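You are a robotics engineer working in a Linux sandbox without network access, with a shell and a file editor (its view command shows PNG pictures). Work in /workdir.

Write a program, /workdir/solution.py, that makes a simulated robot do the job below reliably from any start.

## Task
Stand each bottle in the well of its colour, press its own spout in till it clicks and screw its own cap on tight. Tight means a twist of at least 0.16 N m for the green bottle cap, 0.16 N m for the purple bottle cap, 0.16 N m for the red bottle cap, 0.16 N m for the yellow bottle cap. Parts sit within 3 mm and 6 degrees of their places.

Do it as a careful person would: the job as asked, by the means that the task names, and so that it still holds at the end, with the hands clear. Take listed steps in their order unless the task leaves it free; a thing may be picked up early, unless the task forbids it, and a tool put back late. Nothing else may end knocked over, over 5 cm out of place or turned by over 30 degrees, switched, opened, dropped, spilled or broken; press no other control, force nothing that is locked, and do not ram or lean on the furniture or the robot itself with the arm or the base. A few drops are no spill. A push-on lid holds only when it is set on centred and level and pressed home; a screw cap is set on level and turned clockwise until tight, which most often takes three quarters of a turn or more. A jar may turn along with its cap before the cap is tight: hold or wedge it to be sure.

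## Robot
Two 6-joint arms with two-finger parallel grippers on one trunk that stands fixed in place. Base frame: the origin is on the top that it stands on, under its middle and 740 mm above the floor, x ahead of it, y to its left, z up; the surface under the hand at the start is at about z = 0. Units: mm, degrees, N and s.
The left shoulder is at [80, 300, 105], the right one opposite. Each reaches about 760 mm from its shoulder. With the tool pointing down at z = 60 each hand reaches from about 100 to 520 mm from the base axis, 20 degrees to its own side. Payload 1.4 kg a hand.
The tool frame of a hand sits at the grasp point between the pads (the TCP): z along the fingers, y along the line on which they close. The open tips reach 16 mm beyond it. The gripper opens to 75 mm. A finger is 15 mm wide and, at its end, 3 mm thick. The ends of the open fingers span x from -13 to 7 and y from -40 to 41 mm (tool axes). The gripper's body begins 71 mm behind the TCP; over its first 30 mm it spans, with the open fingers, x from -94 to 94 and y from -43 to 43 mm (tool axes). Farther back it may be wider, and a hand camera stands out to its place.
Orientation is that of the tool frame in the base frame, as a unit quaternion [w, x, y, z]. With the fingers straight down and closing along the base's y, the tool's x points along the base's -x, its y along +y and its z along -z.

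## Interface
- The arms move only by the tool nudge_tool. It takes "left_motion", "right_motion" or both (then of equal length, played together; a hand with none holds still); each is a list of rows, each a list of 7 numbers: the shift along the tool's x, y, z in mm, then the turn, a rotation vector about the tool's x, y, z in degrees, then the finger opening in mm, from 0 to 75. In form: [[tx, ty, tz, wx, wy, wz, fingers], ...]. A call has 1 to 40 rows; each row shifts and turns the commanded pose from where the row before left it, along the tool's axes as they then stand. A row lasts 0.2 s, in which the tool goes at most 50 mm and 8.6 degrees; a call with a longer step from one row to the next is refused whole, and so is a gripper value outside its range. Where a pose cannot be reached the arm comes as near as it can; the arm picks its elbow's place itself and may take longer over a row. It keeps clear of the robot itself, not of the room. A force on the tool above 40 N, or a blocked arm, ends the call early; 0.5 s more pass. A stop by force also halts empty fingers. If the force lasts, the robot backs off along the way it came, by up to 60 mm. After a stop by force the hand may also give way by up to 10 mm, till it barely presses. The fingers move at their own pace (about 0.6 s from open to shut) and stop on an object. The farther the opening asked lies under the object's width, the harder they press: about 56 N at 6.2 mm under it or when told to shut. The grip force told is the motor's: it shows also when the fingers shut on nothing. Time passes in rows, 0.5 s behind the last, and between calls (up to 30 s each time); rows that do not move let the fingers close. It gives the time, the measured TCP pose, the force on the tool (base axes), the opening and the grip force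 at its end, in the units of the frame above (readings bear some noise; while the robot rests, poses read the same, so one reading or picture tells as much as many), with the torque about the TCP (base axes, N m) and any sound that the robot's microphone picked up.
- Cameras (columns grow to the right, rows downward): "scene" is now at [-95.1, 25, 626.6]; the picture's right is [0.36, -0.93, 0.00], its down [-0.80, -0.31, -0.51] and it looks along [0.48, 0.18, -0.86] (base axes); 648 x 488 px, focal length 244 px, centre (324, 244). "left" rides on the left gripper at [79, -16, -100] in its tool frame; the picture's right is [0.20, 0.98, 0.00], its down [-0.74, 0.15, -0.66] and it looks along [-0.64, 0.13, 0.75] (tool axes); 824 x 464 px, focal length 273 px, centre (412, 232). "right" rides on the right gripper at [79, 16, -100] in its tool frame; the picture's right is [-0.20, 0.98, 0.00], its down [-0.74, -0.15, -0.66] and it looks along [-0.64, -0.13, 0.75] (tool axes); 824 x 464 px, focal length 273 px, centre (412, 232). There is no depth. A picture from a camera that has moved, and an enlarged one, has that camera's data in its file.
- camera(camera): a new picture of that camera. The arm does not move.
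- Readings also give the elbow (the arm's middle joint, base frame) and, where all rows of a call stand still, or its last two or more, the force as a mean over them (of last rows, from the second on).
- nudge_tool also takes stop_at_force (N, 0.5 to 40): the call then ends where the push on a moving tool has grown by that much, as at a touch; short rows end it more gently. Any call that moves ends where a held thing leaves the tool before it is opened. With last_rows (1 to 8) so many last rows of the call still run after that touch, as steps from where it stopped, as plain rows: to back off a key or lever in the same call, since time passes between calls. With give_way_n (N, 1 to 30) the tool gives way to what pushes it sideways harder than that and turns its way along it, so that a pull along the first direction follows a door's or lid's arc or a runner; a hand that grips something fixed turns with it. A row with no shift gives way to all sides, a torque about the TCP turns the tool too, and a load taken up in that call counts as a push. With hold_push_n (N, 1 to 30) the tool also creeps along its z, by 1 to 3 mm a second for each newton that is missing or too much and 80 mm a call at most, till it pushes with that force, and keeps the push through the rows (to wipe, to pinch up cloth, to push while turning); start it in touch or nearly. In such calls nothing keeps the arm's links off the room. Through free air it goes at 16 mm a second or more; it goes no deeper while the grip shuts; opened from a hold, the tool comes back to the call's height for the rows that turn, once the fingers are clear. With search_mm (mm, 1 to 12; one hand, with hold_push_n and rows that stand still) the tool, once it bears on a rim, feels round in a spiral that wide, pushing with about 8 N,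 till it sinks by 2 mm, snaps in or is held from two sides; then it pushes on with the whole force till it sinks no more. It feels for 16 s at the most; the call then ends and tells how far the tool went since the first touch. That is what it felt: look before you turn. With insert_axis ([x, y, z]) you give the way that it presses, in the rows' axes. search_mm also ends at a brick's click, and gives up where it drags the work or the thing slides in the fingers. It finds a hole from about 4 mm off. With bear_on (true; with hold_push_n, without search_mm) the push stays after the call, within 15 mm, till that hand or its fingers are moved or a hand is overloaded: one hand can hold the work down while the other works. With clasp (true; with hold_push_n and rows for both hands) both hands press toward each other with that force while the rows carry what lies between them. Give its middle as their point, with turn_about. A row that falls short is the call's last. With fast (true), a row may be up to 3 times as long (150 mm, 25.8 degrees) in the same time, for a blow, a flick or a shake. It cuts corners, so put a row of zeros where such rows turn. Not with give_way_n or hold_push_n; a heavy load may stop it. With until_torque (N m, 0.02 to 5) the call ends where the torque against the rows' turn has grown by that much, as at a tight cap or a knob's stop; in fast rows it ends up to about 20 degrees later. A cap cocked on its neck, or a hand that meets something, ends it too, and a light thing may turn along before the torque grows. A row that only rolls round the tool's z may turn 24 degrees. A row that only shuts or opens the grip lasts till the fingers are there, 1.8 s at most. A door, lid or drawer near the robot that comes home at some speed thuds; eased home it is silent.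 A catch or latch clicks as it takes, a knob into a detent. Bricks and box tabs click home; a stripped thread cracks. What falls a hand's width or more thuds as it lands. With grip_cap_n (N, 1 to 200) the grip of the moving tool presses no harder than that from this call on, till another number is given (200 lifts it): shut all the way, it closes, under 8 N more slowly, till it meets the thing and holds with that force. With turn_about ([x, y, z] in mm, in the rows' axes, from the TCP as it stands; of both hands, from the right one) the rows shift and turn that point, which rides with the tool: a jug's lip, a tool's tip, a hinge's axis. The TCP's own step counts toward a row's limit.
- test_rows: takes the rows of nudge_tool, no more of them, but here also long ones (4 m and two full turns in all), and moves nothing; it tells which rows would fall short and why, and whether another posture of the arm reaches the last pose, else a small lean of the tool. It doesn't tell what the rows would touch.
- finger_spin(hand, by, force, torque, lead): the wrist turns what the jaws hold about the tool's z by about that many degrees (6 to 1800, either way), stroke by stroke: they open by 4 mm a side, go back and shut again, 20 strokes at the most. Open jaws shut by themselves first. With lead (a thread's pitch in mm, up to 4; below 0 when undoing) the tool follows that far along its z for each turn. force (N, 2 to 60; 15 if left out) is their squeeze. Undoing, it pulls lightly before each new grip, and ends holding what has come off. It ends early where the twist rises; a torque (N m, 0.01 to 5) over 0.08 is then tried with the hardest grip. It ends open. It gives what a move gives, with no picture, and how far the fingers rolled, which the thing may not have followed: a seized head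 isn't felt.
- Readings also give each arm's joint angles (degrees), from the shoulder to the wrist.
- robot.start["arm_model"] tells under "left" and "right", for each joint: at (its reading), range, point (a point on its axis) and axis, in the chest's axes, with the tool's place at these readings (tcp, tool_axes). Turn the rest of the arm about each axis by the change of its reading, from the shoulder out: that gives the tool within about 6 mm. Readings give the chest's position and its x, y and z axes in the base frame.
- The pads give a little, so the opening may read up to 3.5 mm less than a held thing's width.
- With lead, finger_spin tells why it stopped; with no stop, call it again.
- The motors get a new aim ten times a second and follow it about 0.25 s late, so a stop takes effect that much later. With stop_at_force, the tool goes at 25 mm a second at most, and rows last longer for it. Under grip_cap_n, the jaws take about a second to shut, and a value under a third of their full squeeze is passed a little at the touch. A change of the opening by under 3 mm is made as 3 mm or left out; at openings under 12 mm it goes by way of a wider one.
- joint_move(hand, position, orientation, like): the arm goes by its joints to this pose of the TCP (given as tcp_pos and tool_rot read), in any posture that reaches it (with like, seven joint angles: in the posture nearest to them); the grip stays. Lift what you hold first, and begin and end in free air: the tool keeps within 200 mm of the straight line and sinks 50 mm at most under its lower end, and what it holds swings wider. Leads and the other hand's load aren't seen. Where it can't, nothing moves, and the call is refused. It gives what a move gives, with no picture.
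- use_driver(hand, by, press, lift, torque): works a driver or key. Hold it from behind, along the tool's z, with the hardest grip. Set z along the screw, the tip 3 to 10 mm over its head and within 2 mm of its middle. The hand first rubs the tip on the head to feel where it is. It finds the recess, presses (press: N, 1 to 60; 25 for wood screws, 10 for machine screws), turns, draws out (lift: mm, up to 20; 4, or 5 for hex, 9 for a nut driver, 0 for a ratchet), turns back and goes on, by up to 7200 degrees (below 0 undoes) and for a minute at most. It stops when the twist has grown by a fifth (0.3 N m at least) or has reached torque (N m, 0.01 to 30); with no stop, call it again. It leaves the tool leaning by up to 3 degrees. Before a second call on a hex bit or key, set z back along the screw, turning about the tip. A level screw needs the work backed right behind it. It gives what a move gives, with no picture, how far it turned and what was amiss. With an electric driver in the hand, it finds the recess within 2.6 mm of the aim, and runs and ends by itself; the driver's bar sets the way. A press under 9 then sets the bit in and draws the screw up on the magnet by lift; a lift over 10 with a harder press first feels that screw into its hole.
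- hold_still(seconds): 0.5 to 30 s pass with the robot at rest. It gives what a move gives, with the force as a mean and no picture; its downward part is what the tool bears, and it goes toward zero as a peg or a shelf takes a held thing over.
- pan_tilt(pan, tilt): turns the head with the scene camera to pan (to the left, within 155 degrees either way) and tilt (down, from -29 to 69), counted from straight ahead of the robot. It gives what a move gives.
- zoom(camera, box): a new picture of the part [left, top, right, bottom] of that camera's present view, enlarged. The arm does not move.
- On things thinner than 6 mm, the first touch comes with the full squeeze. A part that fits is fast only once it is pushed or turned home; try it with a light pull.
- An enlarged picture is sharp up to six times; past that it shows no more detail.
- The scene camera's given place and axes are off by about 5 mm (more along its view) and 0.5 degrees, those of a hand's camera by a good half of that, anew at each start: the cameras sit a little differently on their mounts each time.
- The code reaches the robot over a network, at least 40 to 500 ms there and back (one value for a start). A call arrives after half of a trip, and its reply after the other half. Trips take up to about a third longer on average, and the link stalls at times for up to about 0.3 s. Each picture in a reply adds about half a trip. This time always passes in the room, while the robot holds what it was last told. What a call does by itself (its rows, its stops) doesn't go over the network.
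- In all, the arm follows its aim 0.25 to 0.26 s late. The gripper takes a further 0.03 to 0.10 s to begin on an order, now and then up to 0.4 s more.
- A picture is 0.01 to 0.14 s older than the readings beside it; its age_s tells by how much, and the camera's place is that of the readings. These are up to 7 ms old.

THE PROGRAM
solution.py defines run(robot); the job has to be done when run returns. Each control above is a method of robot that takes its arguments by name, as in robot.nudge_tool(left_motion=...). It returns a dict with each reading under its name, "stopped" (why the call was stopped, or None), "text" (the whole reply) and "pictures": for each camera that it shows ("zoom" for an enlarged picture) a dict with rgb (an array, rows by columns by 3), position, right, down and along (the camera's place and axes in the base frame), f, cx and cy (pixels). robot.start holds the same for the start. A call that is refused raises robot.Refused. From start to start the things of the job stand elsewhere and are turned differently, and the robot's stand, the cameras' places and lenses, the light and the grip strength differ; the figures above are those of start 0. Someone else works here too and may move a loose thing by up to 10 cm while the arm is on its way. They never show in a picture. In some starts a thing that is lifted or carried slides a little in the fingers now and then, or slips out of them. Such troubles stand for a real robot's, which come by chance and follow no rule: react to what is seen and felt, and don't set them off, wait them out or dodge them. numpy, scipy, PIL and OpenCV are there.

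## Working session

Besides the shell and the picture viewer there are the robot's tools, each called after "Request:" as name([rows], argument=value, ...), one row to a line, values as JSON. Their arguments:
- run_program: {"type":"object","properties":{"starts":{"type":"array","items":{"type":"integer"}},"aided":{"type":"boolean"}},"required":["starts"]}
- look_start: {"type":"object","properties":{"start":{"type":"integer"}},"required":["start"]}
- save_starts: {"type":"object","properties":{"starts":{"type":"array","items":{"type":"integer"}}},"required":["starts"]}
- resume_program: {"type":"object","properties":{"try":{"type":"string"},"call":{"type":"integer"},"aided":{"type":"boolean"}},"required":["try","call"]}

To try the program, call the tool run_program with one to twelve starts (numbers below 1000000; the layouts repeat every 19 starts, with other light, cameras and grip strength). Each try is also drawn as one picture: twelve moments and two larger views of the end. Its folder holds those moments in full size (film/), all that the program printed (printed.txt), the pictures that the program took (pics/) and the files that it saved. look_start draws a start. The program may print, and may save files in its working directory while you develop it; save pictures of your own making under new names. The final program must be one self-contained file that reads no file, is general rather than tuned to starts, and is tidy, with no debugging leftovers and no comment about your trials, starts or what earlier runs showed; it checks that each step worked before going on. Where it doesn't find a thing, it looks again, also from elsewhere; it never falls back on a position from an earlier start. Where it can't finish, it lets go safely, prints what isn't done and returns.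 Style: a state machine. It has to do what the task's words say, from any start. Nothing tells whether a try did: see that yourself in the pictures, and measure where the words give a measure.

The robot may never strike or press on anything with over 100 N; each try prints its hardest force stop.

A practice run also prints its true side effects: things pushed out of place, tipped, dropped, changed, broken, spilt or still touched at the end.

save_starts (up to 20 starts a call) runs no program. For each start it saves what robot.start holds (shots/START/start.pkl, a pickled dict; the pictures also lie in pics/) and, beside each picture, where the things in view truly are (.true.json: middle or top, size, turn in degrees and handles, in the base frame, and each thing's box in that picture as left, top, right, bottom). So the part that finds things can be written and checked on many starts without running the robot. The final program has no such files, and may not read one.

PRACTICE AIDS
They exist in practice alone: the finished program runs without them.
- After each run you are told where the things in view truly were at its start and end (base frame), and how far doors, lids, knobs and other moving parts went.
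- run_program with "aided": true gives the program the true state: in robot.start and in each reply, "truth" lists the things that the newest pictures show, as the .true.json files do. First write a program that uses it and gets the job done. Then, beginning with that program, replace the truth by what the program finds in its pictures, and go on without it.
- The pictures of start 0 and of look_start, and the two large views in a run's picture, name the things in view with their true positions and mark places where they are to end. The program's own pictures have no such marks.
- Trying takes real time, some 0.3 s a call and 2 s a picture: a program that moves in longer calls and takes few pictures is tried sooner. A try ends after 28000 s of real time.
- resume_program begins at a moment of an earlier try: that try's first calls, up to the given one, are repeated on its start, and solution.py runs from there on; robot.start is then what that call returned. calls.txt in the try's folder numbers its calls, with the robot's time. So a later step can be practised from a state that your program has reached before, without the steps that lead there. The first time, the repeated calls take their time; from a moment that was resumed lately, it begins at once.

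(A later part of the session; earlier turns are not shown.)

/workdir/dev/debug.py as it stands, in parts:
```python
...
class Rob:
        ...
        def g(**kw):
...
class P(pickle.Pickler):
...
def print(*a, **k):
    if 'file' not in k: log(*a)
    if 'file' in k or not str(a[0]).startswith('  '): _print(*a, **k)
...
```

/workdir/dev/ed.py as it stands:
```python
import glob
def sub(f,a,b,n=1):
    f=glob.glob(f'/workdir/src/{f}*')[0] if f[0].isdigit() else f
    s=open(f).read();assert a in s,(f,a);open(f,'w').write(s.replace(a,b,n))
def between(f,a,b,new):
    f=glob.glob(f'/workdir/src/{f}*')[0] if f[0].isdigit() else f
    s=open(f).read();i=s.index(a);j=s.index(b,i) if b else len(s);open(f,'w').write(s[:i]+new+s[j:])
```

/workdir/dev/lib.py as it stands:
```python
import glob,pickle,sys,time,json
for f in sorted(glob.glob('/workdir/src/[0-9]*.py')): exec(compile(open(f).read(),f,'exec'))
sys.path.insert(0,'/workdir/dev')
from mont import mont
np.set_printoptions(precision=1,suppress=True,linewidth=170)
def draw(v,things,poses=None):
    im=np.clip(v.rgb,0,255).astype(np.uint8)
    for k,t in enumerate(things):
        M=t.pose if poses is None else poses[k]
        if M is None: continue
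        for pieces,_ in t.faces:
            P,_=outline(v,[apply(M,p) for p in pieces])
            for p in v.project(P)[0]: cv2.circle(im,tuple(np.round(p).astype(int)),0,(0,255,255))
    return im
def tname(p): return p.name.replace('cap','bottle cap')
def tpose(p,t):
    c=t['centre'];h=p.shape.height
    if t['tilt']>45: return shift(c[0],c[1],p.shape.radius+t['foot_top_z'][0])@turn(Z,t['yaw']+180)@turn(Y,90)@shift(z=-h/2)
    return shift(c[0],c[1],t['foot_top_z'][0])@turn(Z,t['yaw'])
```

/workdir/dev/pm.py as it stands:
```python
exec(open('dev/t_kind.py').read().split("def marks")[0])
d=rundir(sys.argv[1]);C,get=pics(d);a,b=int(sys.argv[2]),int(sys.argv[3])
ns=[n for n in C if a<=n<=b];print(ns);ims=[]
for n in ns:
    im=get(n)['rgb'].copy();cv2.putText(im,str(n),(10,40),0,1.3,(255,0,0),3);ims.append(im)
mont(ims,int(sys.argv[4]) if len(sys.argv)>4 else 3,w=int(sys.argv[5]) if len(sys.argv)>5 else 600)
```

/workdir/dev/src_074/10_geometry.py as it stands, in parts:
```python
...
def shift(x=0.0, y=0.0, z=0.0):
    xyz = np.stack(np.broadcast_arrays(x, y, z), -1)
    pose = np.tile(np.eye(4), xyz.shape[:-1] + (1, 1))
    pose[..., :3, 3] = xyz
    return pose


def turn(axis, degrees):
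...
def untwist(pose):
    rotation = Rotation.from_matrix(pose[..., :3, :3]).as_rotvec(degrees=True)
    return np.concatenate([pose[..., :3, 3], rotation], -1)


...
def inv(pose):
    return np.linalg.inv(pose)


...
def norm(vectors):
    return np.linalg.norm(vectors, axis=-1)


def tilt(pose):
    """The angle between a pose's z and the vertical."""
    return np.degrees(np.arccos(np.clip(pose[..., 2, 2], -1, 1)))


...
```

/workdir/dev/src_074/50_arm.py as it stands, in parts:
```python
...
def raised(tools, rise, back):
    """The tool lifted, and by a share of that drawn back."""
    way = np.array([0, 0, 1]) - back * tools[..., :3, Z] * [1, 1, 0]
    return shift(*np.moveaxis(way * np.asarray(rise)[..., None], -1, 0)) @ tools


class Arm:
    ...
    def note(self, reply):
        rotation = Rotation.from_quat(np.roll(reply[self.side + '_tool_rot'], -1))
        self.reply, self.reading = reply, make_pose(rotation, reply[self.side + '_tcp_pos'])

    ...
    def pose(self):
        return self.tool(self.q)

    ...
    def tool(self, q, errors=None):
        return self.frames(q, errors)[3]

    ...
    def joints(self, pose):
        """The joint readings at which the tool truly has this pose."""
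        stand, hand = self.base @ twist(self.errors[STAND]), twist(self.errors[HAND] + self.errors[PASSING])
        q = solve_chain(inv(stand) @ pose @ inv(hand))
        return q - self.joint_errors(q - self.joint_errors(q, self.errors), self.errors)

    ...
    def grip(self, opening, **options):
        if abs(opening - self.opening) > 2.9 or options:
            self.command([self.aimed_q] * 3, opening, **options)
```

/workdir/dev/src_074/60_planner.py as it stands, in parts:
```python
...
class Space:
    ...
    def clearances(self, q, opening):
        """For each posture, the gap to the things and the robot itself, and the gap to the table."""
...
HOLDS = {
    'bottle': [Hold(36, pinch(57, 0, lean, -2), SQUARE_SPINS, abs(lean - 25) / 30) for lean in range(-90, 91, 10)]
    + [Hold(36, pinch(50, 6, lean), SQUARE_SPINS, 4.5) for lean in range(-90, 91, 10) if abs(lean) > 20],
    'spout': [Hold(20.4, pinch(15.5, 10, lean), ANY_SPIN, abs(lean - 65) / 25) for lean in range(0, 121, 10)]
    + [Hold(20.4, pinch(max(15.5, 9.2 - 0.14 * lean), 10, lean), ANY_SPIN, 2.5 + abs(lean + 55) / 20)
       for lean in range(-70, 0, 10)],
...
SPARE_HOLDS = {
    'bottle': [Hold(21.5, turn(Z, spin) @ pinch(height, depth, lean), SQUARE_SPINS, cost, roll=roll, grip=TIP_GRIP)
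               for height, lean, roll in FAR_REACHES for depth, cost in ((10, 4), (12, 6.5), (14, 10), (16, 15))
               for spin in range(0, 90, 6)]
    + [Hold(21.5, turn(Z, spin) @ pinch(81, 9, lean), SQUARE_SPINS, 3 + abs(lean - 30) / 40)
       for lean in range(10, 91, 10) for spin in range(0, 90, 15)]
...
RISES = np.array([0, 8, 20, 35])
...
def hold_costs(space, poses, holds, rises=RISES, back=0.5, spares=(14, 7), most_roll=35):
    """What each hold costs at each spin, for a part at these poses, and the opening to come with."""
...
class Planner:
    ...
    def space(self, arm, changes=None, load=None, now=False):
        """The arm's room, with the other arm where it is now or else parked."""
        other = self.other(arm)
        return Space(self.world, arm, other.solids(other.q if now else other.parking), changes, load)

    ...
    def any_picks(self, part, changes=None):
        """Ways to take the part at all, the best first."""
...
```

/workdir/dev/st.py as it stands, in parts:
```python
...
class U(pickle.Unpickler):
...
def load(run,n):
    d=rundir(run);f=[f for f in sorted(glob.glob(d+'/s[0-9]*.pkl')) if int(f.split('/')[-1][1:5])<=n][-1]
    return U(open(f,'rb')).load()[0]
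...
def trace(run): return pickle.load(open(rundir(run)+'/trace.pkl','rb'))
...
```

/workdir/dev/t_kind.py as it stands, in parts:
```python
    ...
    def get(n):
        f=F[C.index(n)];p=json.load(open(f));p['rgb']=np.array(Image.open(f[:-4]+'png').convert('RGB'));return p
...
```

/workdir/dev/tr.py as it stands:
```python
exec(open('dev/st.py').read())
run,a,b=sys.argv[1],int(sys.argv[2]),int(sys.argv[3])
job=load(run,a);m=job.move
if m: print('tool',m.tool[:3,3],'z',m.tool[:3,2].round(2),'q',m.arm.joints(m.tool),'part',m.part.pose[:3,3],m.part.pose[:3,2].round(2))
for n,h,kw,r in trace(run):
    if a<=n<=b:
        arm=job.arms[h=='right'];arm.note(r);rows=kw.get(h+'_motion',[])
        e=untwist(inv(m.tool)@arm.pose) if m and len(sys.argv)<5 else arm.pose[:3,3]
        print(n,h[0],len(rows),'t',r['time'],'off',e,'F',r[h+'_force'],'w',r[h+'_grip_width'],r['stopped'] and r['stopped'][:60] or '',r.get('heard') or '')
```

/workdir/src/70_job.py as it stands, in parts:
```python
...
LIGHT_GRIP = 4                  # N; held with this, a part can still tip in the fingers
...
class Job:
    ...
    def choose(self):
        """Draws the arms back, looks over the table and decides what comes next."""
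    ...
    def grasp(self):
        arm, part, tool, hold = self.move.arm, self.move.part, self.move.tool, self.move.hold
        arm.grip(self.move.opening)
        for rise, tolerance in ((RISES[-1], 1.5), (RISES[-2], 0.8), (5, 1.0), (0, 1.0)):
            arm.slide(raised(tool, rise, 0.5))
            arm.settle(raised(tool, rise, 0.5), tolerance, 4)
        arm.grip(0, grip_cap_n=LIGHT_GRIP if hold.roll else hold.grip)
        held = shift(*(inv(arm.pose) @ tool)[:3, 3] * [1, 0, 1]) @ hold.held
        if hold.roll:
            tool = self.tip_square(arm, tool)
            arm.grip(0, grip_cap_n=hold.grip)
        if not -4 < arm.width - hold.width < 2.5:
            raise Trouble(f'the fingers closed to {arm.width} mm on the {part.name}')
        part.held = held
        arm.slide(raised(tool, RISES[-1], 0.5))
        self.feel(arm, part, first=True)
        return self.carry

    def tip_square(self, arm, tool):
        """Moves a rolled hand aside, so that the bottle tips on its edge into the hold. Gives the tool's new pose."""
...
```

View /workdir/v/m.png

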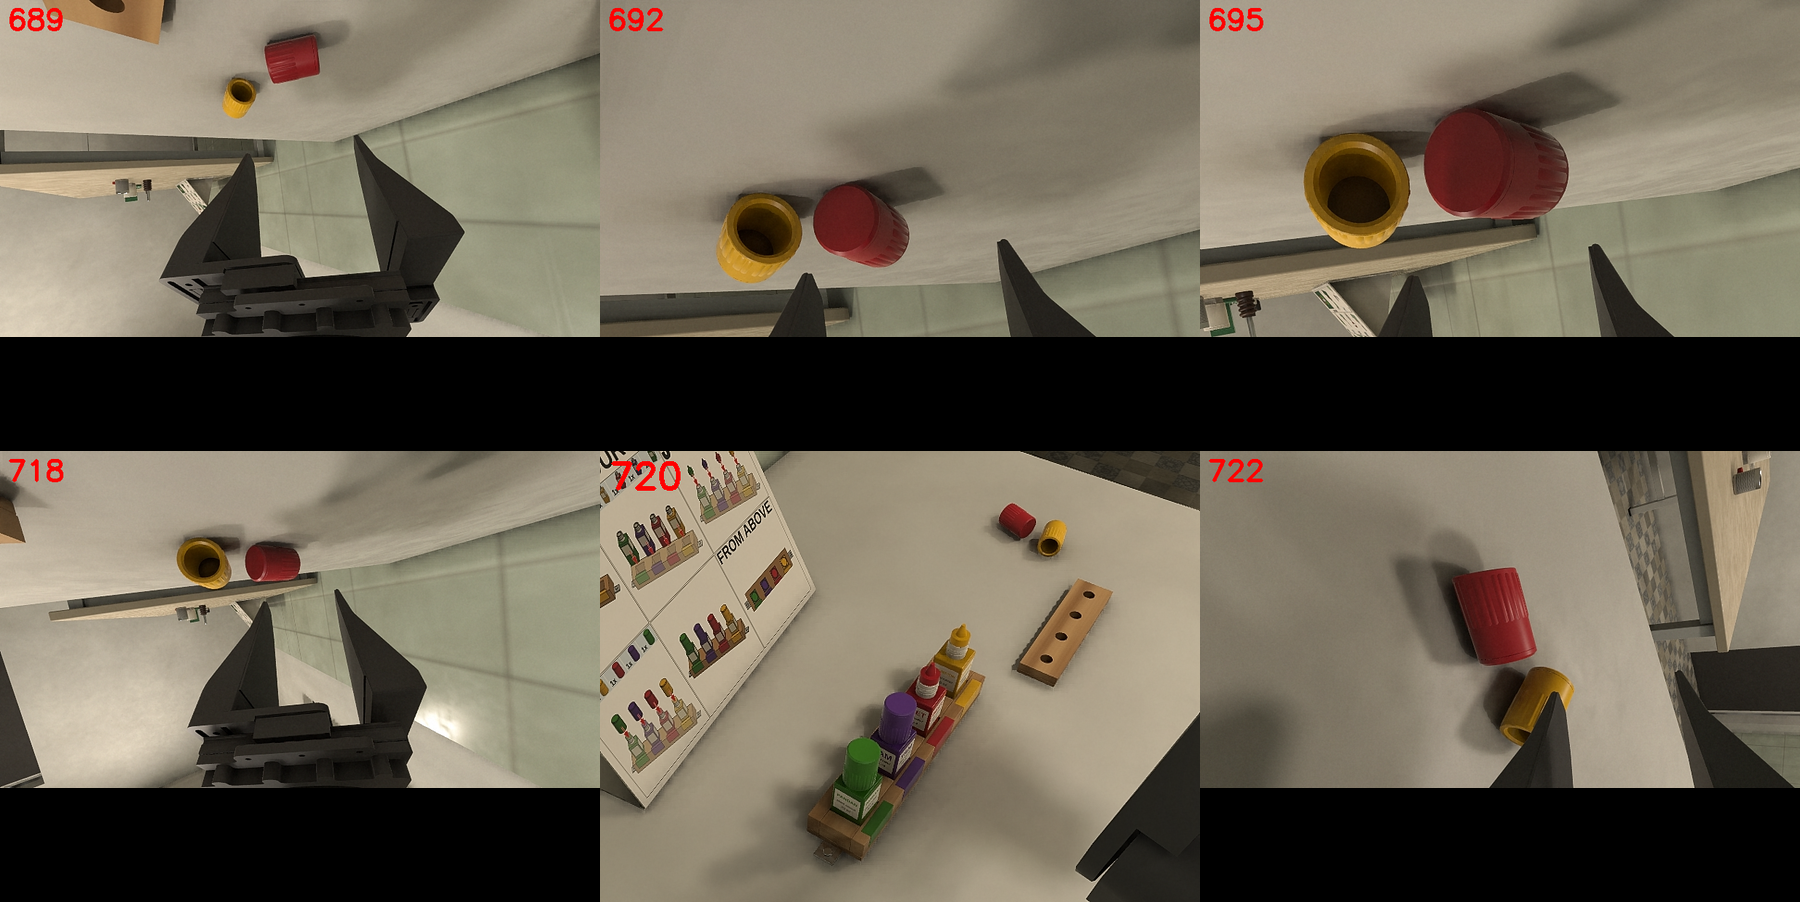

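```bash
cd /workdir && cat > dev/t_211.py <<'E'
exec(open('dev/st.py').read())
job=load('075_start211',695);P=job.planner;W=job.world
red,yel=W.parts['cap','red'],W.parts['cap','yellow']
def show(ms):
    for m in ms[:4]:
        t=inv(m.hold.held);print('   cost %.1f w%s open %s'%(m.cost,m.hold.width,m.opening),'tool in part',t[:3,3].round(1),t[:3,2].round(2),'q',m.arm.joints(m.tool).round(0),'skew?',untwist(inv(m.tool)@m.part.pose@turn(Z,0))[3:].round(0) if 0 else '')
print('red with yellow');show(P.any_picks(red))
print('red alone');show(P.any_picks(red,{yel:None}))
print('yellow');show(P.any_picks(yel))
print('yellow alone');show(P.any_picks(yel,{red:None}))
m=P.choose([red,yel]);print(m.part.name,m.cost)
job=load('075_start211',886);P=job.planner;W=job.world;red=W.parts['cap','red'];print(red.pose.round(2),red.middle)
for d in (0,5,10,15,20,25,30):
    p0=red.pose;way=(job.arms[1].base-p0)[:2,3];red.pose=shift(*d*way/norm(way))@p0;print(d);show(P.any_picks(red)[:2]);red.pose=p0
E
python dev/t_211.py
```

```text
red with yellow
   cost 15.2 w32 open 48.0 tool in part [ 8.8  0.  51.9] [-0.6  0.  -0.8] q [-19.  68. -54.  20.   5.  -1.] skew? 
red alone
   cost 11.8 w32 open 56.0 tool in part [ 8.8  0.  51.9] [-0.6  0.  -0.8] q [-19.  68. -54.  20.   5.  -1.] skew? 
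yellow
   cost 20.2 w32 open 39.0 tool in part [-9.8  0.  -7.1] [0.6 0.  0.8] q [-26.  75. -65.  25.  13.  31.] skew? 
yellow alone
   cost 8.8 w32 open 46.0 tool in part [-8.8  0.  -7.9] [0.6 0.  0.8] q [-22.  70. -56.  19.  -1.  21.] skew? 
   cost 9.8 w32 open 46.0 tool in part [-7.1  0.  -1.4] [0.6 0.  0.8] q [-22.  75. -66.  24.  -1.  21.] skew? 
   cost 14.9 w32 open 39.0 tool in part [-9.8  0.  -7.1] [0.6 0.  0.8] q [-26.  75. -65.  25.  13.  31.] skew? 
red cap 19.49474342632606
[[   0.     0.4   -0.9  786.6]
 [   0.    -0.9   -0.4 -547.3]
 [  -1.    -0.    -0.    15.8]
 [   0.     0.     0.     1. ]] [ 766.2 -555.7   15.8]
0
5
10
15
20
25
30
```

```bash
cd /workdir && grep -n "missed the purple" -B16 -A22 runs/075_start222/log.txt | cut -c1-200; for s in 221 224; do grep -n "fingers closed" -B4 -A3 runs/075_start$s/log.txt | cut -c1-200; done
```

```text
384-[647] fit [-0.  0.  0. -0. -0. -0.] [0. 0. 0.] purple cap:0.25[ 4.8 -0.1 -0.6]
385-[647] fit [ 0.  0. -0. -0.  0. -0.] [0. 0. 0.] purple cap:0.58[-0.7 -0.2  1. ]
386-[647] fit [-0.  0.  0. -0.  0. -0.] [0. 0. 0.] purple cap:0.23[ 1.5 -0.2 -2.6]
387-[652] fit [-1.1  0.9  0.6  0.1  0.2  0.3] [0.6 0.6 0.5] rack:0.33 purple bottle:0.82
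388-[658]   in 0 21.453623352322865 [-0.6 -0.8 19.5] [1.6, 3.1, 0.1]
389-[659]   in 0 7.54243388066314 [-0.6  0.3  7.1] [0.8, 2.0, 0.6]
390-[660]   in 0 -4.879168893198909 [ 0.2  0.4 -0.3] [1.2, 2.3, 1.6]
391-[661]   home [-0.3  0.9 -0.6] [1.0, 1.3, 1.7]
392-[665] fit [ 0.6 -0.2  0.4 -0.1 -0.1 -0. ] [0.6 0.6 0.5] rack:0.34 purple bottle:0.89
393-[665] fit [-0. -0.  0.  0. -0. -0.] [0. 0. 0.] purple cap:0.87
394-[665]   inspect purple cap 1.0 0.0 0.87 9.0
395-[665] == screw t=0 cpu=51
396-[669] fit [ 0.1  0.4  0.1  0.  -0.   0. ] [0.4 0.5 0.4] rack:0.53 purple bottle:0.57
397-[670] fit [ 0.1  0.4 -0.3  0.  -0.   0. ] [0.4 0.5 0.4] rack:0.55 purple bottle:0.71
398-[670] fit [-0.  0.  0. -0.  0.  0.] [0. 0. 0.] purple cap:0.78
399-[670]   inspect purple cap 1.0 0.0 0.78 8.5
400:[676] screw: the fingers missed the purple cap
401-[676] == recover t=1190 cpu=51
402-[679] fit [-0.1 -0.4 -0.2 -0.1  0.1 -0.1] [0.5 0.6 0.5] rack:0.42 green bottle:0.33 purple bottle:0.45
403-[679] == choose t=0 cpu=51
404-[681] fit [ 0.2  0.2  2.4 -0.   0.1 -0. ] [0.8 0.8 0.9] rack:0.40 board:0.72 green bottle:0.20 purple bottle:0.40 red bottle:0.37 yellow bottle:0.47 red cap:0.94 yellow cap:0.98
405-[681] == screw t=0 cpu=52
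406-[683] fit [ 0.1  0.5  0.1  0.1 -0.   0. ] [0.4 0.5 0.4] rack:0.48 purple bottle:0.54
407-[684] fit [ 0.1  0.3 -0.3  0.1 -0.   0.1] [0.4 0.5 0.5] rack:0.49 purple bottle:0.67
408-[684] fit [-0.  0.  0.  0.  0.  0.] [0. 0. 0.] purple cap:0.76
409-[684]   inspect purple cap 1.0 0.0 0.76 8.0
410-[691]   twist 120 120 0.04 31.0 False
411-[695]   twist 240 120 0.04 31.0 False
412-[699]   twist 360 120 0.06 31.0 False
413-[703]   twist 480 120 0.07 31.0 False
414-[707]   twist 600 119 0.03 31.0 False
415-[711]   twist 720 120 0.03 31.0 False
416-[715]   twist 840 120 0.05 30.7 False
417-[719]   twist 960 119 0.07 30.7 False
418-[723]   twist 1080 119 0.29 30.4 True
419-[729]   step 5 0.23
420-[730]   step 10 0.59
421-[730]   twist 1200 7 0.29 30.2 True
422-[733] fit [ 0.2 -0.2 -0.4 -0.  -0.  -0.1] [0.4 0.5 0.4] rack:0.58 purple bottle:0.71
195-[298] == approach green spout right  cost 4.6 w20.4 o34.4 pitch 82 t=0 cpu=24
196-[301] fit [-0.3 -0.3  0.6 -0.1  0.1 -0. ] [0.3 0.3 0.3] rack:0.35 board:0.62 purple bottle:0.29 red bottle:0.34 yellow bottle:0.48 green cap:0.90 purple cap:0.79 red cap:0.81 yellow cap:0.78 green
197-[304] fit [-0.  -0.  -0.1  0.  -0.  -0. ] [0.7 0.8 0.6] green spout:0.97 red spout:0.63
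198-[304] == grasp green spout right  cost 4.7 w20.4 o34.4 pitch 82 t=0 cpu=25
199:[314] grasp: the fingers closed to 6.5 mm on the green spout
200-[314] == recover t=666 cpu=25
201-[317] changed green spout [ 210.6 -102.    11.8] [ 225.5 -116.2   11.8] dot 1.0 ev 0.00
202-[317] fit [-0.7  0.2  0.2  0.  -0.1  0. ] [0.3 0.4 0.4] rack:0.38 board:0.46 red bottle:0.28 yellow bottle:0.31 red cap:0.83 yellow cap:0.83 green spout:0.90 red spout:0.49
276-[453] == approach yellow spout left stage cost 16.6 w32 o48.0 pitch 45 t=0 cpu=70
277-[456] fit [-0.  -0.5 -0.1 -0.  -0.1  0.1] [0.2 0.2 0.3] rack:0.68 green bottle:0.24 purple bottle:0.36 red bottle:0.53 yellow bottle:0.44 purple cap:0.82 yellow cap:0.60 yellow spout:0.92
278-[459] fit [ 0.2 -0.4  0.4  0.1  0.   0.1] [0.2 0.3 0.3] rack:0.71 green bottle:0.36 purple bottle:1.18 yellow cap:0.50 yellow spout:0.94
279-[459] == grasp yellow spout left stage cost 11.5 w32 o56.0 pitch 45 t=0 cpu=70
280:[469] grasp: the fingers closed to 23.2 mm on the yellow spout
281-[469] == recover t=861 cpu=70
282-[472] fit [-0.1 -0.8  0.1  0.   0.  -0.1] [0.2 0.2 0.3] rack:0.63 purple bottle:0.61 red bottle:0.52 yellow bottle:0.56 yellow cap:0.56 yellow spout:0.90
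283-[472] == choose t=0 cpu=70
```

```bash
cd /workdir && python dev/tr.py 075_start222 670 677 | cut -c1-200; python dev/tr.py 075_start221 304 315 | cut -c1-200; python dev/pm.py 075_start221 301 318 3 600
```

```text
tool [ 342.4 -126.    19.7] z [ 0.3 -0.4 -0.9] q [ 51.9  27.6  14.8  56.9 -24.6 -71.5] part [477.3 206.1  87.9] [-0. -0.  1.]
671 l 4 t 1180.7 off [-115.5 -297.5 -213.     0.4  -45.6   80.8] F [0.5, -1.3, 10.0] w 43.8  
672 l 2 t 1181.8 off [-115.4 -296.9 -212.     0.8  -45.9   80.4] F [-1.8, -0.1, 12.1] w 43.8  
673 l 2 t 1182.9 off [-115.5 -296.6 -211.8    1.   -46.1   80.2] F [-2.9, 1.0, 14.6] w 43.8  
674 l 2 t 1184.0 off [-115.4 -296.6 -211.4    1.1  -46.1   80.2] F [-3.6, 0.7, 15.6] w 43.8  
675 l 5 t 1185.8 off [-115.4 -296.5 -211.4    1.1  -46.1   80.2] F [-2.9, 0.7, 15.1] w 43.8  
676 l 3 t 1189.5 off [-117.3 -300.1 -215.7    1.3  -48.    80.3] F [-2.5, 1.3, 17.2] w 0.0  
677 l 3 t 1191.0 off [-109.  -304.9 -211.     3.7  -47.3   80.4] F [-1.0, -0.4, 16.5] w 43.5  
tool [ 209.4 -100.4   21.4] z [ 0.1 -0.1 -1. ] q [ 66.6   7.3  32.2  54.6  -8.9 -61. ] part [ 219.3 -114.     5.9] [-0.6  0.8  0.4]
305 r 2 t 651.6 off [  3.3   0.7 -35.1   0.    0.3   0.1] F [-0.9, 0.8, 0.9] w 34.6  
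306 r 3 t 653.2 off [  2.7   1.4 -23.6   0.4   0.1  -0. ] F [-0.3, -0.9, 0.0] w 34.6  
307 r 2 t 654.7 off [  1.8   1.2 -19.6  -0.2   0.3  -0. ] F [-1.0, -0.8, 0.9] w 34.6  
308 r 2 t 656.1 off [  1.4   0.3 -18.9  -0.    0.2  -0. ] F [-0.1, 0.7, -0.5] w 34.6  
309 r 2 t 657.5 off [  1.4   0.4 -18.9  -0.2   0.3  -0. ] F [0.8, 1.2, -0.8] w 34.6  
310 r 2 t 659.0 off [  2.4  -0.  -18.5  -0.4  -0.1  -0.1] F [-0.6, -0.1, -0.9] w 34.6  
311 r 3 t 661.0 off [ 0.4 -2.  -6.6  0.1 -0.4 -0.1] F [0.2, -0.2, 0.7] w 34.6  
312 r 2 t 662.6 off [ 0.7 -0.4 -4.7 -0.1 -0.4 -0.1] F [-0.9, -1.6, 0.2] w 34.6  
313 r 2 t 664.0 off [-0.5 -0.8 -0.1 -0.  -0.4 -0.1] F [-0.8, 0.0, 0.6] w 34.6  
314 r 3 t 665.9 off [-0.6 -0.   0.9 -0.3 -0.2 -0.1] F [-0.3, -1.2, 0.7] w 6.5  
315 r 3 t 667.7 off [-0.4 -0.1  0.9 -0.3 -0.2 -0.1] F [0.3, 0.3, 0.5] w 34.6  
[301, 304, 317]
```

View /workdir/v/m.png

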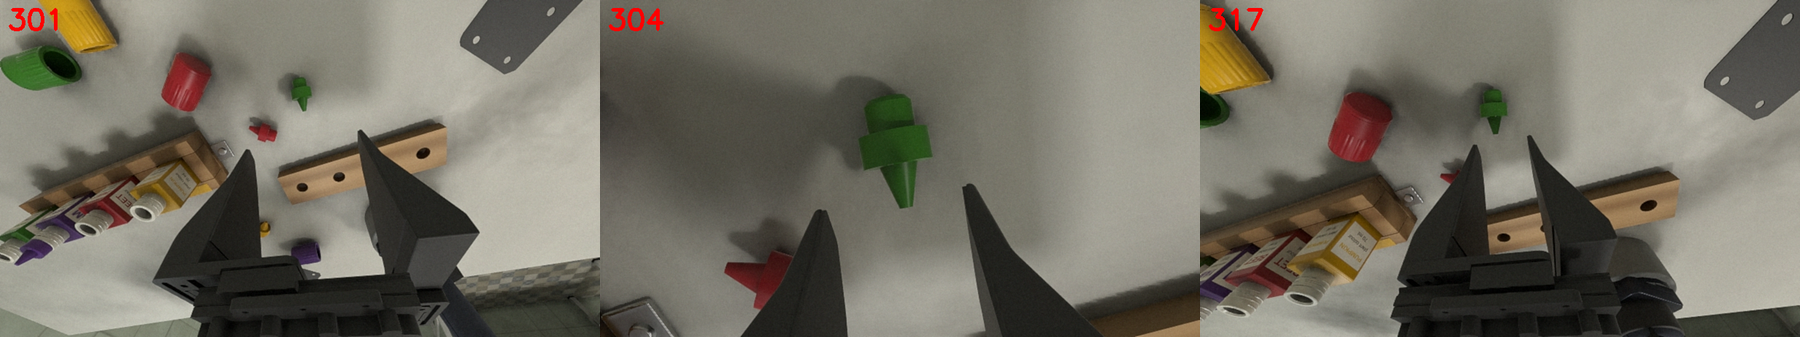

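```bash
cd /workdir && cat > dev/t_222.py <<'E'
exec(open('dev/st.py').read())
run='075_start222';job=load(run,676);m=job.move;print(m.part.name,m.tool[:3,3],m.tool[:3,2].round(2),m.arm.joints(m.tool).round(0))
for n,h,kw,r in trace(run):
    if 665<=n<=677:
        arm=job.arms[h=='right'];arm.note(r);rows=kw.get(h+'_motion',[])
        print(n,h[0],len(rows),'off',untwist(inv(m.tool)@arm.pose),'world',(arm.pose-m.tool)[:3,3],'F',r[h+'_force'],'w',r[h+'_grip_width'])
E
python dev/t_222.py; python dev/pm.py 075_start222 665 684 3 600
```

```text
purple cap [476.8 205.5 120. ] [ 0.3  0.3 -0.9] [-16.  29. -21.  70.  22. -55.]
666 r 40 off [ 473.1 -362.6 -380.8   39.5   -4.1   73.9] world [-175.4 -669.9  144. ] F [-2.4, 1.6, -3.1] w 45.8
667 r 11 off [ 591.4 -254.4 -366.4   36.5    8.2   99.4] world [-323.3 -661.5   81. ] F [1.2, -0.2, 0.6] w 45.8
668 l 29 off [-16.9   6.6 -24.1   0.5  -0.3  -0.4] world [-0.9  8.3 29. ] F [0.8, -0.3, 1.5] w 43.8
671 l 4 off [-16.3   0.3 -21.5   2.2  -1.9  -2.1] world [ 3.9  4.1 26.4] F [0.5, -1.3, 10.0] w 43.8
672 l 2 off [-15.3  -0.2 -21.    2.2  -2.3  -2.5] world [ 3.7  3.3 25.5] F [-1.8, -0.1, 12.1] w 43.8
673 l 2 off [-15.   -0.2 -21.    2.1  -2.6  -2.7] world [ 3.5  3.1 25.3] F [-2.9, 1.0, 14.6] w 43.8
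674 l 2 off [-14.8  -0.4 -20.8   2.2  -2.6  -2.8] world [ 3.6  2.9 25.1] F [-3.6, 0.7, 15.6] w 43.8
675 l 5 off [-14.7  -0.4 -20.8   2.2  -2.6  -2.8] world [ 3.6  2.8 25.1] F [-2.9, 0.7, 15.1] w 43.8
676 l 3 off [-19.7   2.7 -21.5   1.3  -4.1  -2.5] world [ 4.5  8.  27.8] F [-2.5, 1.3, 17.2] w 0.0
677 l 3 off [-22.4  -7.6 -20.3   3.1  -5.   -3.2] world [13.7  2.5 27.9] F [-1.0, -0.4, 16.5] w 43.5
[665, 669, 670, 679, 681, 683, 684]
```

View /workdir/v/m.png

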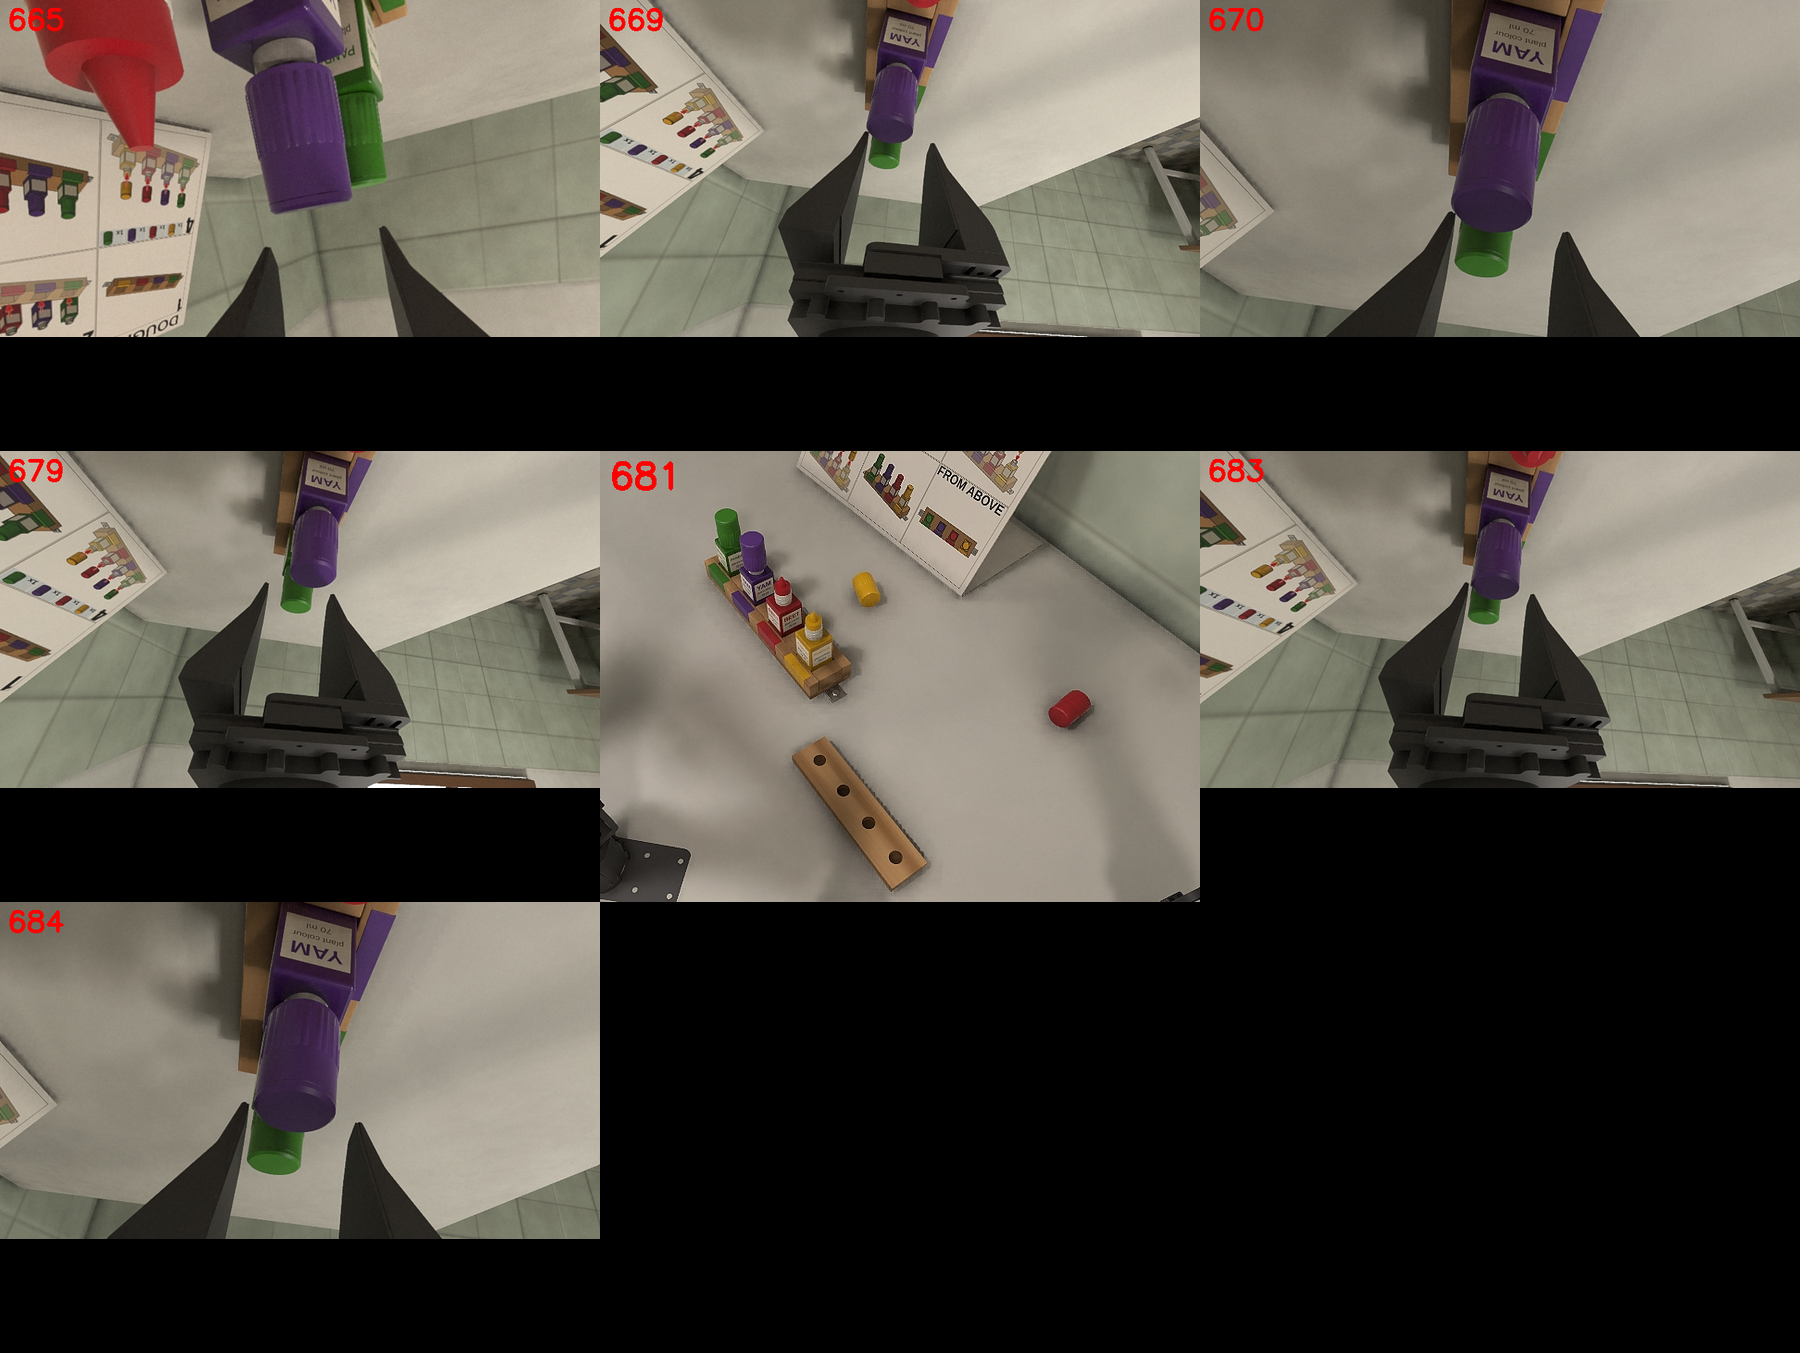

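```bash
cd /workdir && cat > dev/t_holds.py <<'E'
exec(open('dev/st.py').read())
import collections
S=collections.defaultdict(list)
for d in sorted(sum((glob.glob(f'runs/{p}_*') for p in sys.argv[1:]),[])):
    F=sorted(glob.glob(d+'/s[0-9]*.pkl'),key=lambda f:(int(f.split('/')[-1][1:5]),))
    if not F: continue
    for f in F:
        if not f.endswith('_grasp.pkl'): continue
        n=int(f.split('/')[-1][1:5]);nx=[g for g in F if int(g.split('/')[-1][1:5])>n]
        if not nx: continue
        ok=nx[0].endswith('_carry.pkl')
        try: j=U(open(f,'rb')).load()[0]
        except Exception as e: print(f,e);continue
        m=j.move;t=inv(m.hold.held);p=m.part
        if p.kind=='bottle': continue
        tp=inv(p.pose)@m.tool
        skew=np.degrees(np.arcsin(abs(tp[2,1])));skew=90-skew if skew>45 else skew
        lean=np.degrees(np.arccos(-t[2,2]));key=(p.kind,m.hold.width,round(m.hold.cost) if m.goal is not None and m.hold.cost>2.9 else 'n',int(round(skew/12)*12),'lying' if tilt(p.pose)>45 and tilt(p.pose)<135 else 'up')
        S[key].append((ok,d[5:8]+':'+d.split('start')[1]+':'+str(n)))
for k in sorted(S,key=str):
    v=S[k];print(k,sum(o for o,_ in v),'/',len(v),[w for o,w in v if not o][:6])
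E
python dev/t_holds.py 045 046 049 052 074 075 2>&1 | tail -50
```

```text
/workdir/dev/t_holds.py:17: RuntimeWarning: invalid value encountered in arcsin
  skew=np.degrees(np.arcsin(abs(tp[2,1])));skew=90-skew if skew>45 else skew
Traceback (most recent call last):
  File "/workdir/dev/t_holds.py", line 18, in <module>
    lean=np.degrees(np.arccos(-t[2,2]));key=(p.kind,m.hold.width,round(m.hold.cost) if m.goal is not None and m.hold.cost>2.9 else 'n',int(round(skew/12)*12),'lying' if tilt(p.pose)>45 and tilt(p.pose)<135 else 'up')
                                                                                                                                           ~~~~~^^^^^^^^^
ValueError: cannot convert float NaN to integer
```

```bash
cd /workdir && sed -i 's/np.arcsin(abs(tp\[2,1\]))/np.arcsin(min(1,abs(tp[2,1])))/' dev/t_holds.py && python dev/t_holds.py 045 046 049 052 074 075 2>&1 | tail -50
```

```text
('cap', 32, 'n', 0, 'lying') 296 / 296 []
('cap', 32, 'n', 0, 'up') 1 / 1 []
('cap', 32, 'n', 12, 'lying') 12 / 12 []
('cap', 32, 3, 0, 'lying') 4 / 4 []
('cap', 32, 3, 12, 'lying') 3 / 3 []
('cap', 32, 3, 24, 'lying') 2 / 2 []
('cap', 32, 6, 0, 'lying') 3 / 3 []
('cap', 32, 6, 12, 'lying') 3 / 3 []
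('cap', 32, 6, 24, 'lying') 0 / 1 ['075:211:695']
('cap', 44, 4, 0, 'lying') 13 / 13 []
('cap', 44, 5, 0, 'lying') 2 / 2 []
('cap', 44, 6, 12, 'lying') 2 / 2 []
('cap', 44, 6, 24, 'lying') 2 / 2 []
('cap', 44, 8, 12, 'lying') 1 / 1 []
('spout', 10, 4, 0, 'up') 6 / 6 []
('spout', 13.5, 5, 0, 'lying') 2 / 4 ['046:157:333', '049:167:449']
('spout', 13.5, 5, 12, 'lying') 1 / 1 []
('spout', 20.4, 'n', 0, 'lying') 311 / 312 ['075:221:304']
('spout', 20.4, 'n', 0, 'up') 5 / 5 []
('spout', 20.4, 'n', 12, 'lying') 26 / 26 []
('spout', 20.4, 'n', 24, 'lying') 4 / 4 []
('spout', 20.4, 3, 0, 'lying') 2 / 2 []
('spout', 20.4, 4, 0, 'lying') 3 / 3 []
('spout', 32, 5, 0, 'lying') 15 / 15 []
('spout', 32, 5, 12, 'lying') 3 / 3 []
('spout', 32, 5, 24, 'lying') 1 / 4 ['049:167:426', '074:205:409', '075:224:459']
```

```bash
cd /workdir && cat > dev/t_211.py <<'E'
exec(open('dev/st.py').read())
job=load('075_start211',695);P=job.planner;W=job.world;arm=job.arms[1]
red,yel=W.parts['cap','red'],W.parts['cap','yellow']
print(red.middle,red.pose[:3,2],yel.middle,yel.pose[:3,2])
holds=HOLDS['cap']+SPARE_HOLDS['cap']
for part,other in((red,yel),(yel,red)):
  for skew in (-24,-18,-12,-6,0,6,12,18,24):
    pose=shift(*part.middle)@turn(Z,skew)@shift(*-part.middle)@part.pose
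    c,o=hold_costs(P.space(arm,{part:None,other:None}),pose,holds,spares=(7,))
    out=[]
    for i in np.flatnonzero(c.min(1)<np.inf):
      h=holds[i];js=np.flatnonzero(c[i]<np.inf)
      best=None
      for j in js:
        q=arm.joints(raised(pose@h.tools[j],RISES,0.5))
        for op in (39,42,46,50):
          g=P.space(arm,{part:None}).clearances(q,op)[0].min();gs=P.space(arm,{other:None}).clearances(q,op)[0].min()
          k=(min(g,gs),round(c[i,j]+h.cost,1),op,round(g,1),round(gs,1),int(h.spins[j]))
          if best is None or k>best: best=k
      out.append((h.cost,inv(h.held)[2,3].round(),)+tuple(float(x) for x in best[1:]))
    print(part.colour,skew,[tuple(map(float,x)) for x in out][:4])
E
python dev/t_211.py
```

```text
[ 737.5 -521.2   15.9] [-1.  -0.2  0. ] [ 727.6 -571.1   15.8] [ 0.8 -0.6 -0. ]
red -24 [(6.0, 52.0, 7.8, 50.0, 2.4, 2.4, 180.0)]
red -18 [(6.0, 51.0, 11.6, 50.0, 5.2, 4.0, 210.0), (6.0, 52.0, 7.9, 46.0, 1.0, 1.3, 180.0)]
red -12 [(6.0, 51.0, 12.6, 46.0, 3.0, 3.4, 210.0), (6.0, 52.0, 13.5, 42.0, 1.0, 0.8, 180.0)]
red -6 []
red 0 []
red 6 []
red 12 []
red 18 []
red 24 []
yellow -24 [(6.0, -7.0, 11.7, 50.0, 2.6, 2.4, 30.0)]
yellow -18 [(6.0, -7.0, 11.6, 50.0, 1.6, 3.3, 30.0)]
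yellow -12 [(6.0, -7.0, 11.6, 46.0, 1.1, 2.5, 30.0), (6.0, -8.0, 11.7, 39.0, -4.1, -0.5, 15.0)]
yellow -6 [(6.0, -7.0, 11.6, 42.0, 1.1, 1.5, 30.0), (6.0, -8.0, 9.8, 39.0, -4.1, 1.5, 15.0), (3.0, -1.0, 11.8, 39.0, -2.3, 0.2, 15.0)]
yellow 0 [(6.0, -7.0, 14.9, 39.0, 1.6, 2.0, 30.0), (6.0, -8.0, 9.7, 39.0, -2.1, 3.1, 15.0), (3.0, -1.0, 10.6, 39.0, -1.0, 2.1, 15.0)]
yellow 6 [(6.0, -8.0, 10.1, 39.0, 0.2, 1.5, 15.0)]
yellow 12 [(6.0, -8.0, 12.9, 42.0, 0.5, 0.9, 15.0)]
yellow 18 [(6.0, -8.0, 18.3, 46.0, 0.7, 1.3, 0.0)]
yellow 24 []
```

```bash
cd /workdir && python - <<'E'
exec(open('dev/ed.py').read())
sub('70',"""        arm.grip(0, grip_cap_n=LIGHT_GRIP if hold.roll else hold.grip)
        held = shift(*(inv(arm.pose) @ tool)[:3, 3] * [1, 0, 1]) @ hold.held
        if hold.roll:
            tool = self.tip_square(arm, tool)
            arm.grip(0, grip_cap_n=hold.grip)
""","""        arm.grip(0, grip_cap_n=LIGHT_GRIP if hold.roll or hold.cost >= 5 else hold.grip)
        held = shift(*(inv(arm.pose) @ tool)[:3, 3] * [1, 0, 1]) @ hold.held
        if hold.roll:
            tool = self.tip_square(arm, tool)
        arm.grip(0, grip_cap_n=hold.grip)
""")
E
python build.py --resume 075_start211 695 --first grasp --stop "state.__name__ in ('choose','fit','lay_down')"; cat dev/debug.py | head -70
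```

```text
['/workdir/runs/075_start211/s0695_grasp.pkl']

# ================= DEV ONLY
import pickle, base64, zlib, time, traceback
np.set_printoptions(precision=1, suppress=True, linewidth=170)
Thing.examined = False; Hold.grip = 200
LOG = open('log.txt', 'w'); G = dict(n=0, truth={}, job=None, pic=0)
def log(*a):
    print(f'[{G["n"]}]', *a, file=LOG); LOG.flush()
class Rob:
    def __init__(s, r): s.r = r; s.start = r.start; s.Refused = r.Refused
    def __getattr__(s, k):
        f = getattr(s.r, k)
        def g(**kw):
            G['n'] += 1
            r = f(**kw); G['last'] = r
            for t in r.get('truth') or (): G['truth'][t['name']] = t
            if k in ('nudge_tool', 'joint_move'):
                h = 'left' if 'left_motion' in kw or kw.get('hand') == 'left' else 'right'
                G.setdefault('trace', []).append((G['n'], h, {a: b for a, b in kw.items()}, {a: b for a, b in r.items() if a not in ('pictures', 'truth')}))
                if r['stopped'] or any('out of reach' in key for key in r): log('STOP', r['stopped'], [(key, r[key]) for key in r if 'out of reach' in key])
                for key in r:
                    if 'sound' in key or 'hear' in key: log('SOUND', key, r[key])
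            return r
        return g
def overlay(v, items, tag):
    im = np.clip(v.rgb, 0, 255).astype(np.uint8)
    for t, M in items:
        for pieces, _ in t.faces:
            P, _ = outline(v, [apply(M, p) for p in pieces])
            for p in v.project(P)[0]: cv2.circle(im, tuple(np.round(p).astype(int)), 0, (0, 255, 255))
    cv2.imwrite(f'd{G["n"]:04d}_{tag}.jpg', im[..., ::-1], [1, 92])
_fit = Fit.__init__
def _f(s, view, guesses, camera_covariance=np.diag(FIXED**2), reaches=(5, 3, 2, 1, 1), first=np.zeros(6)):
    _fit(s, view, guesses, camera_covariance, reaches, first)
    if (reaches[-1] == 0.6 or reaches[0] == 6) and DEBUG:
        log('fit', s.step, np.sqrt(np.diag(s.covariance))[:3], ' '.join(f'{t.name}:{a:.2f}' + (str((M - M0)[:3, 3]) if t.held is not None else '') for (t, M0, _), M, a in zip(guesses, s.poses, s.agreement)))
        p, view.pose = view.pose, s.camera
        overlay(view, [(g[0], M) for g, M in zip(guesses, s.poses)], 'fit'); view.pose = p
Fit.__init__ = _f
_rec = World.record
def _r(s, view, part, pose):
    old = part.pose; _rec(s, view, part, pose)
    if old is None: log('found', part.name, part.middle, f'tilt {tilt(part.pose):.0f} ev {part.evidence:.2f}')
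    elif old[:3, 2] @ part.pose[:3, 2] < 0.9 or norm(apply(old, part.shape.middle) - part.middle) > 12: log('changed', part.name, apply(old, part.shape.middle), part.middle, f'dot {old[:3, 2] @ part.pose[:3, 2]:.1f} ev {part.evidence:.2f}')
World.record = _r
class P(pickle.Pickler):
    def persistent_id(s, o): return 'R' if isinstance(o, Rob) else ('C', o.__name__) if isinstance(o, type) and globals().get(o.__name__) is o and o.__module__ == Job.__module__ else None
class U(pickle.Unpickler):
    def persistent_load(s, i): return G['rob'] if i == 'R' else globals()[i[1]]
_step = Job.step
def _s(job, state):
    for a in job.arms: a.reply = {k: v for k, v in a.reply.items() if k not in ('pictures', 'truth', 'arm_model')}
    with open(f's{G["n"]:04d}_{state.__name__}.pkl', 'wb') as f: P(f).dump((job, state.__name__, G['n']))
    m = job.move; t0 = time.process_time()
    log('==', state.__name__, *([m.part.name, m.arm.side, 'stage' if m.goal is not None else '', f'cost {m.cost:.1f} w{m.hold.width} o{m.opening} pitch {tilt(m.tool) - 90:.0f}'] if m and state.__name__ in ('approach', 'grasp') else []), f't={G.get("last", {}).get("time", 0):.0f} cpu={t0:.0f}')
    if STOP(job, state.__name__): return None
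    def wrapped():
        try: return state()
        except Exception as e:
            if not isinstance(e, Trouble): log(traceback.format_exc()); G['crashes'] = G.get('crashes', 0) + 1
            raise
    wrapped.__name__ = state.__name__
    if G.get('crashes', 0) > 1: return None
    return _step(job, wrapped)
Job.step = _s
_print = print
def print(*a, **k):
    if 'file' not in k: log(*a)
    if 'file' in k or not str(a[0]).startswith('  '): _print(*a, **k)
def run(robot):
```

Request:
resume_program(try="075_start211", call=695)

```text
start 211: the program ran to its end; ended at 1258 s after 0 calls; force stops 0; side effects: none; picture: runs/076_start211/film.png
truly, at the start (base frame, mm): green bottle middle [202.0, -108.0, 44.0], turned 128.0 degrees; purple bottle middle [169.0, 34.0, 44.0], turned -168.0 degrees; red bottle middle [410.0, -373.0, 44.0], turned -10.0 degrees; yellow bottle middle [241.0, -323.0, 44.0], turned 63.0 degrees; green spout middle [552.0, -340.0, 11.0], turned 57.0 degrees; green bottle cap middle [397.0, -148.0, 16.0], turned 56.0 degrees; purple spout middle [687.0, -335.0, 11.0], turned 21.0 degrees; purple bottle cap middle [472.0, -174.0, 16.0], turned 59.0 degrees; red spout middle [736.0, -425.0, 11.0], turned 11.0 degrees; red bottle cap middle [679.0, -492.0, 16.0], turned -88.0 degrees; yellow spout middle [465.0, -589.0, 11.0], turned -44.0 degrees; yellow bottle cap middle [734.0, -569.0, 16.0], turned 146.0 degrees; spout board middle [543.0, -532.0, 8.0], turned -45.0 degrees; bottle leaflet middle [584.0, -19.0, 133.0], turned -39.0 degrees
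truly, at the end (base frame, mm): green bottle middle [304.0, -180.0, 52.0], turned 132.0 degrees; purple bottle middle [355.0, -231.0, 52.0], turned 132.0 degrees; red bottle middle [407.0, -281.0, 52.0], turned 45.0 degrees; yellow bottle middle [458.0, -333.0, 52.0], turned 45.0 degrees; green bottle cap middle [304.0, -180.0, 101.0], turned 149.0 degrees; purple bottle cap middle [355.0, -231.0, 101.0], turned 163.0 degrees; red spout middle [407.0, -281.0, 102.0], turned 56.0 degrees; red bottle cap middle [744.0, -518.0, 16.0], turned 102.0 degrees; yellow spout middle [458.0, -333.0, 102.0], turned -120.0 degrees; yellow bottle cap middle [734.0, -569.0, 16.0], turned 146.0 degrees; spout board middle [543.0, -532.0, 8.0], turned -45.0 degrees
Traceback (most recent call last):
  File "solution.py", line 2169, in run
    while state: state = job.step(state)
                         ~~~~~~~~^^^^^^^
  File "solution.py", line 2140, in _s
    if STOP(job, state.__name__): return None
       ~~~~^^^^^^^^^^^^^^^^^^^^^
  File "solution.py", line 2180, in <lambda>
    STOP=lambda job,state:(state.__name__ in ('choose','fit','lay_down'))
                           ^^^^^^^^^^^^^^
AttributeError: 'str' object has no attribute '__name__'. Did you mean: '__ne__'?

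calls 695 done gb pb rb yb gc pc gs ps rs ys
```

```bash
cd /workdir && python build.py --resume 075_start211 695 --first grasp --stop "state in ('choose','fit','lay_down')"
```

```text
['/workdir/runs/075_start211/s0695_grasp.pkl']
```

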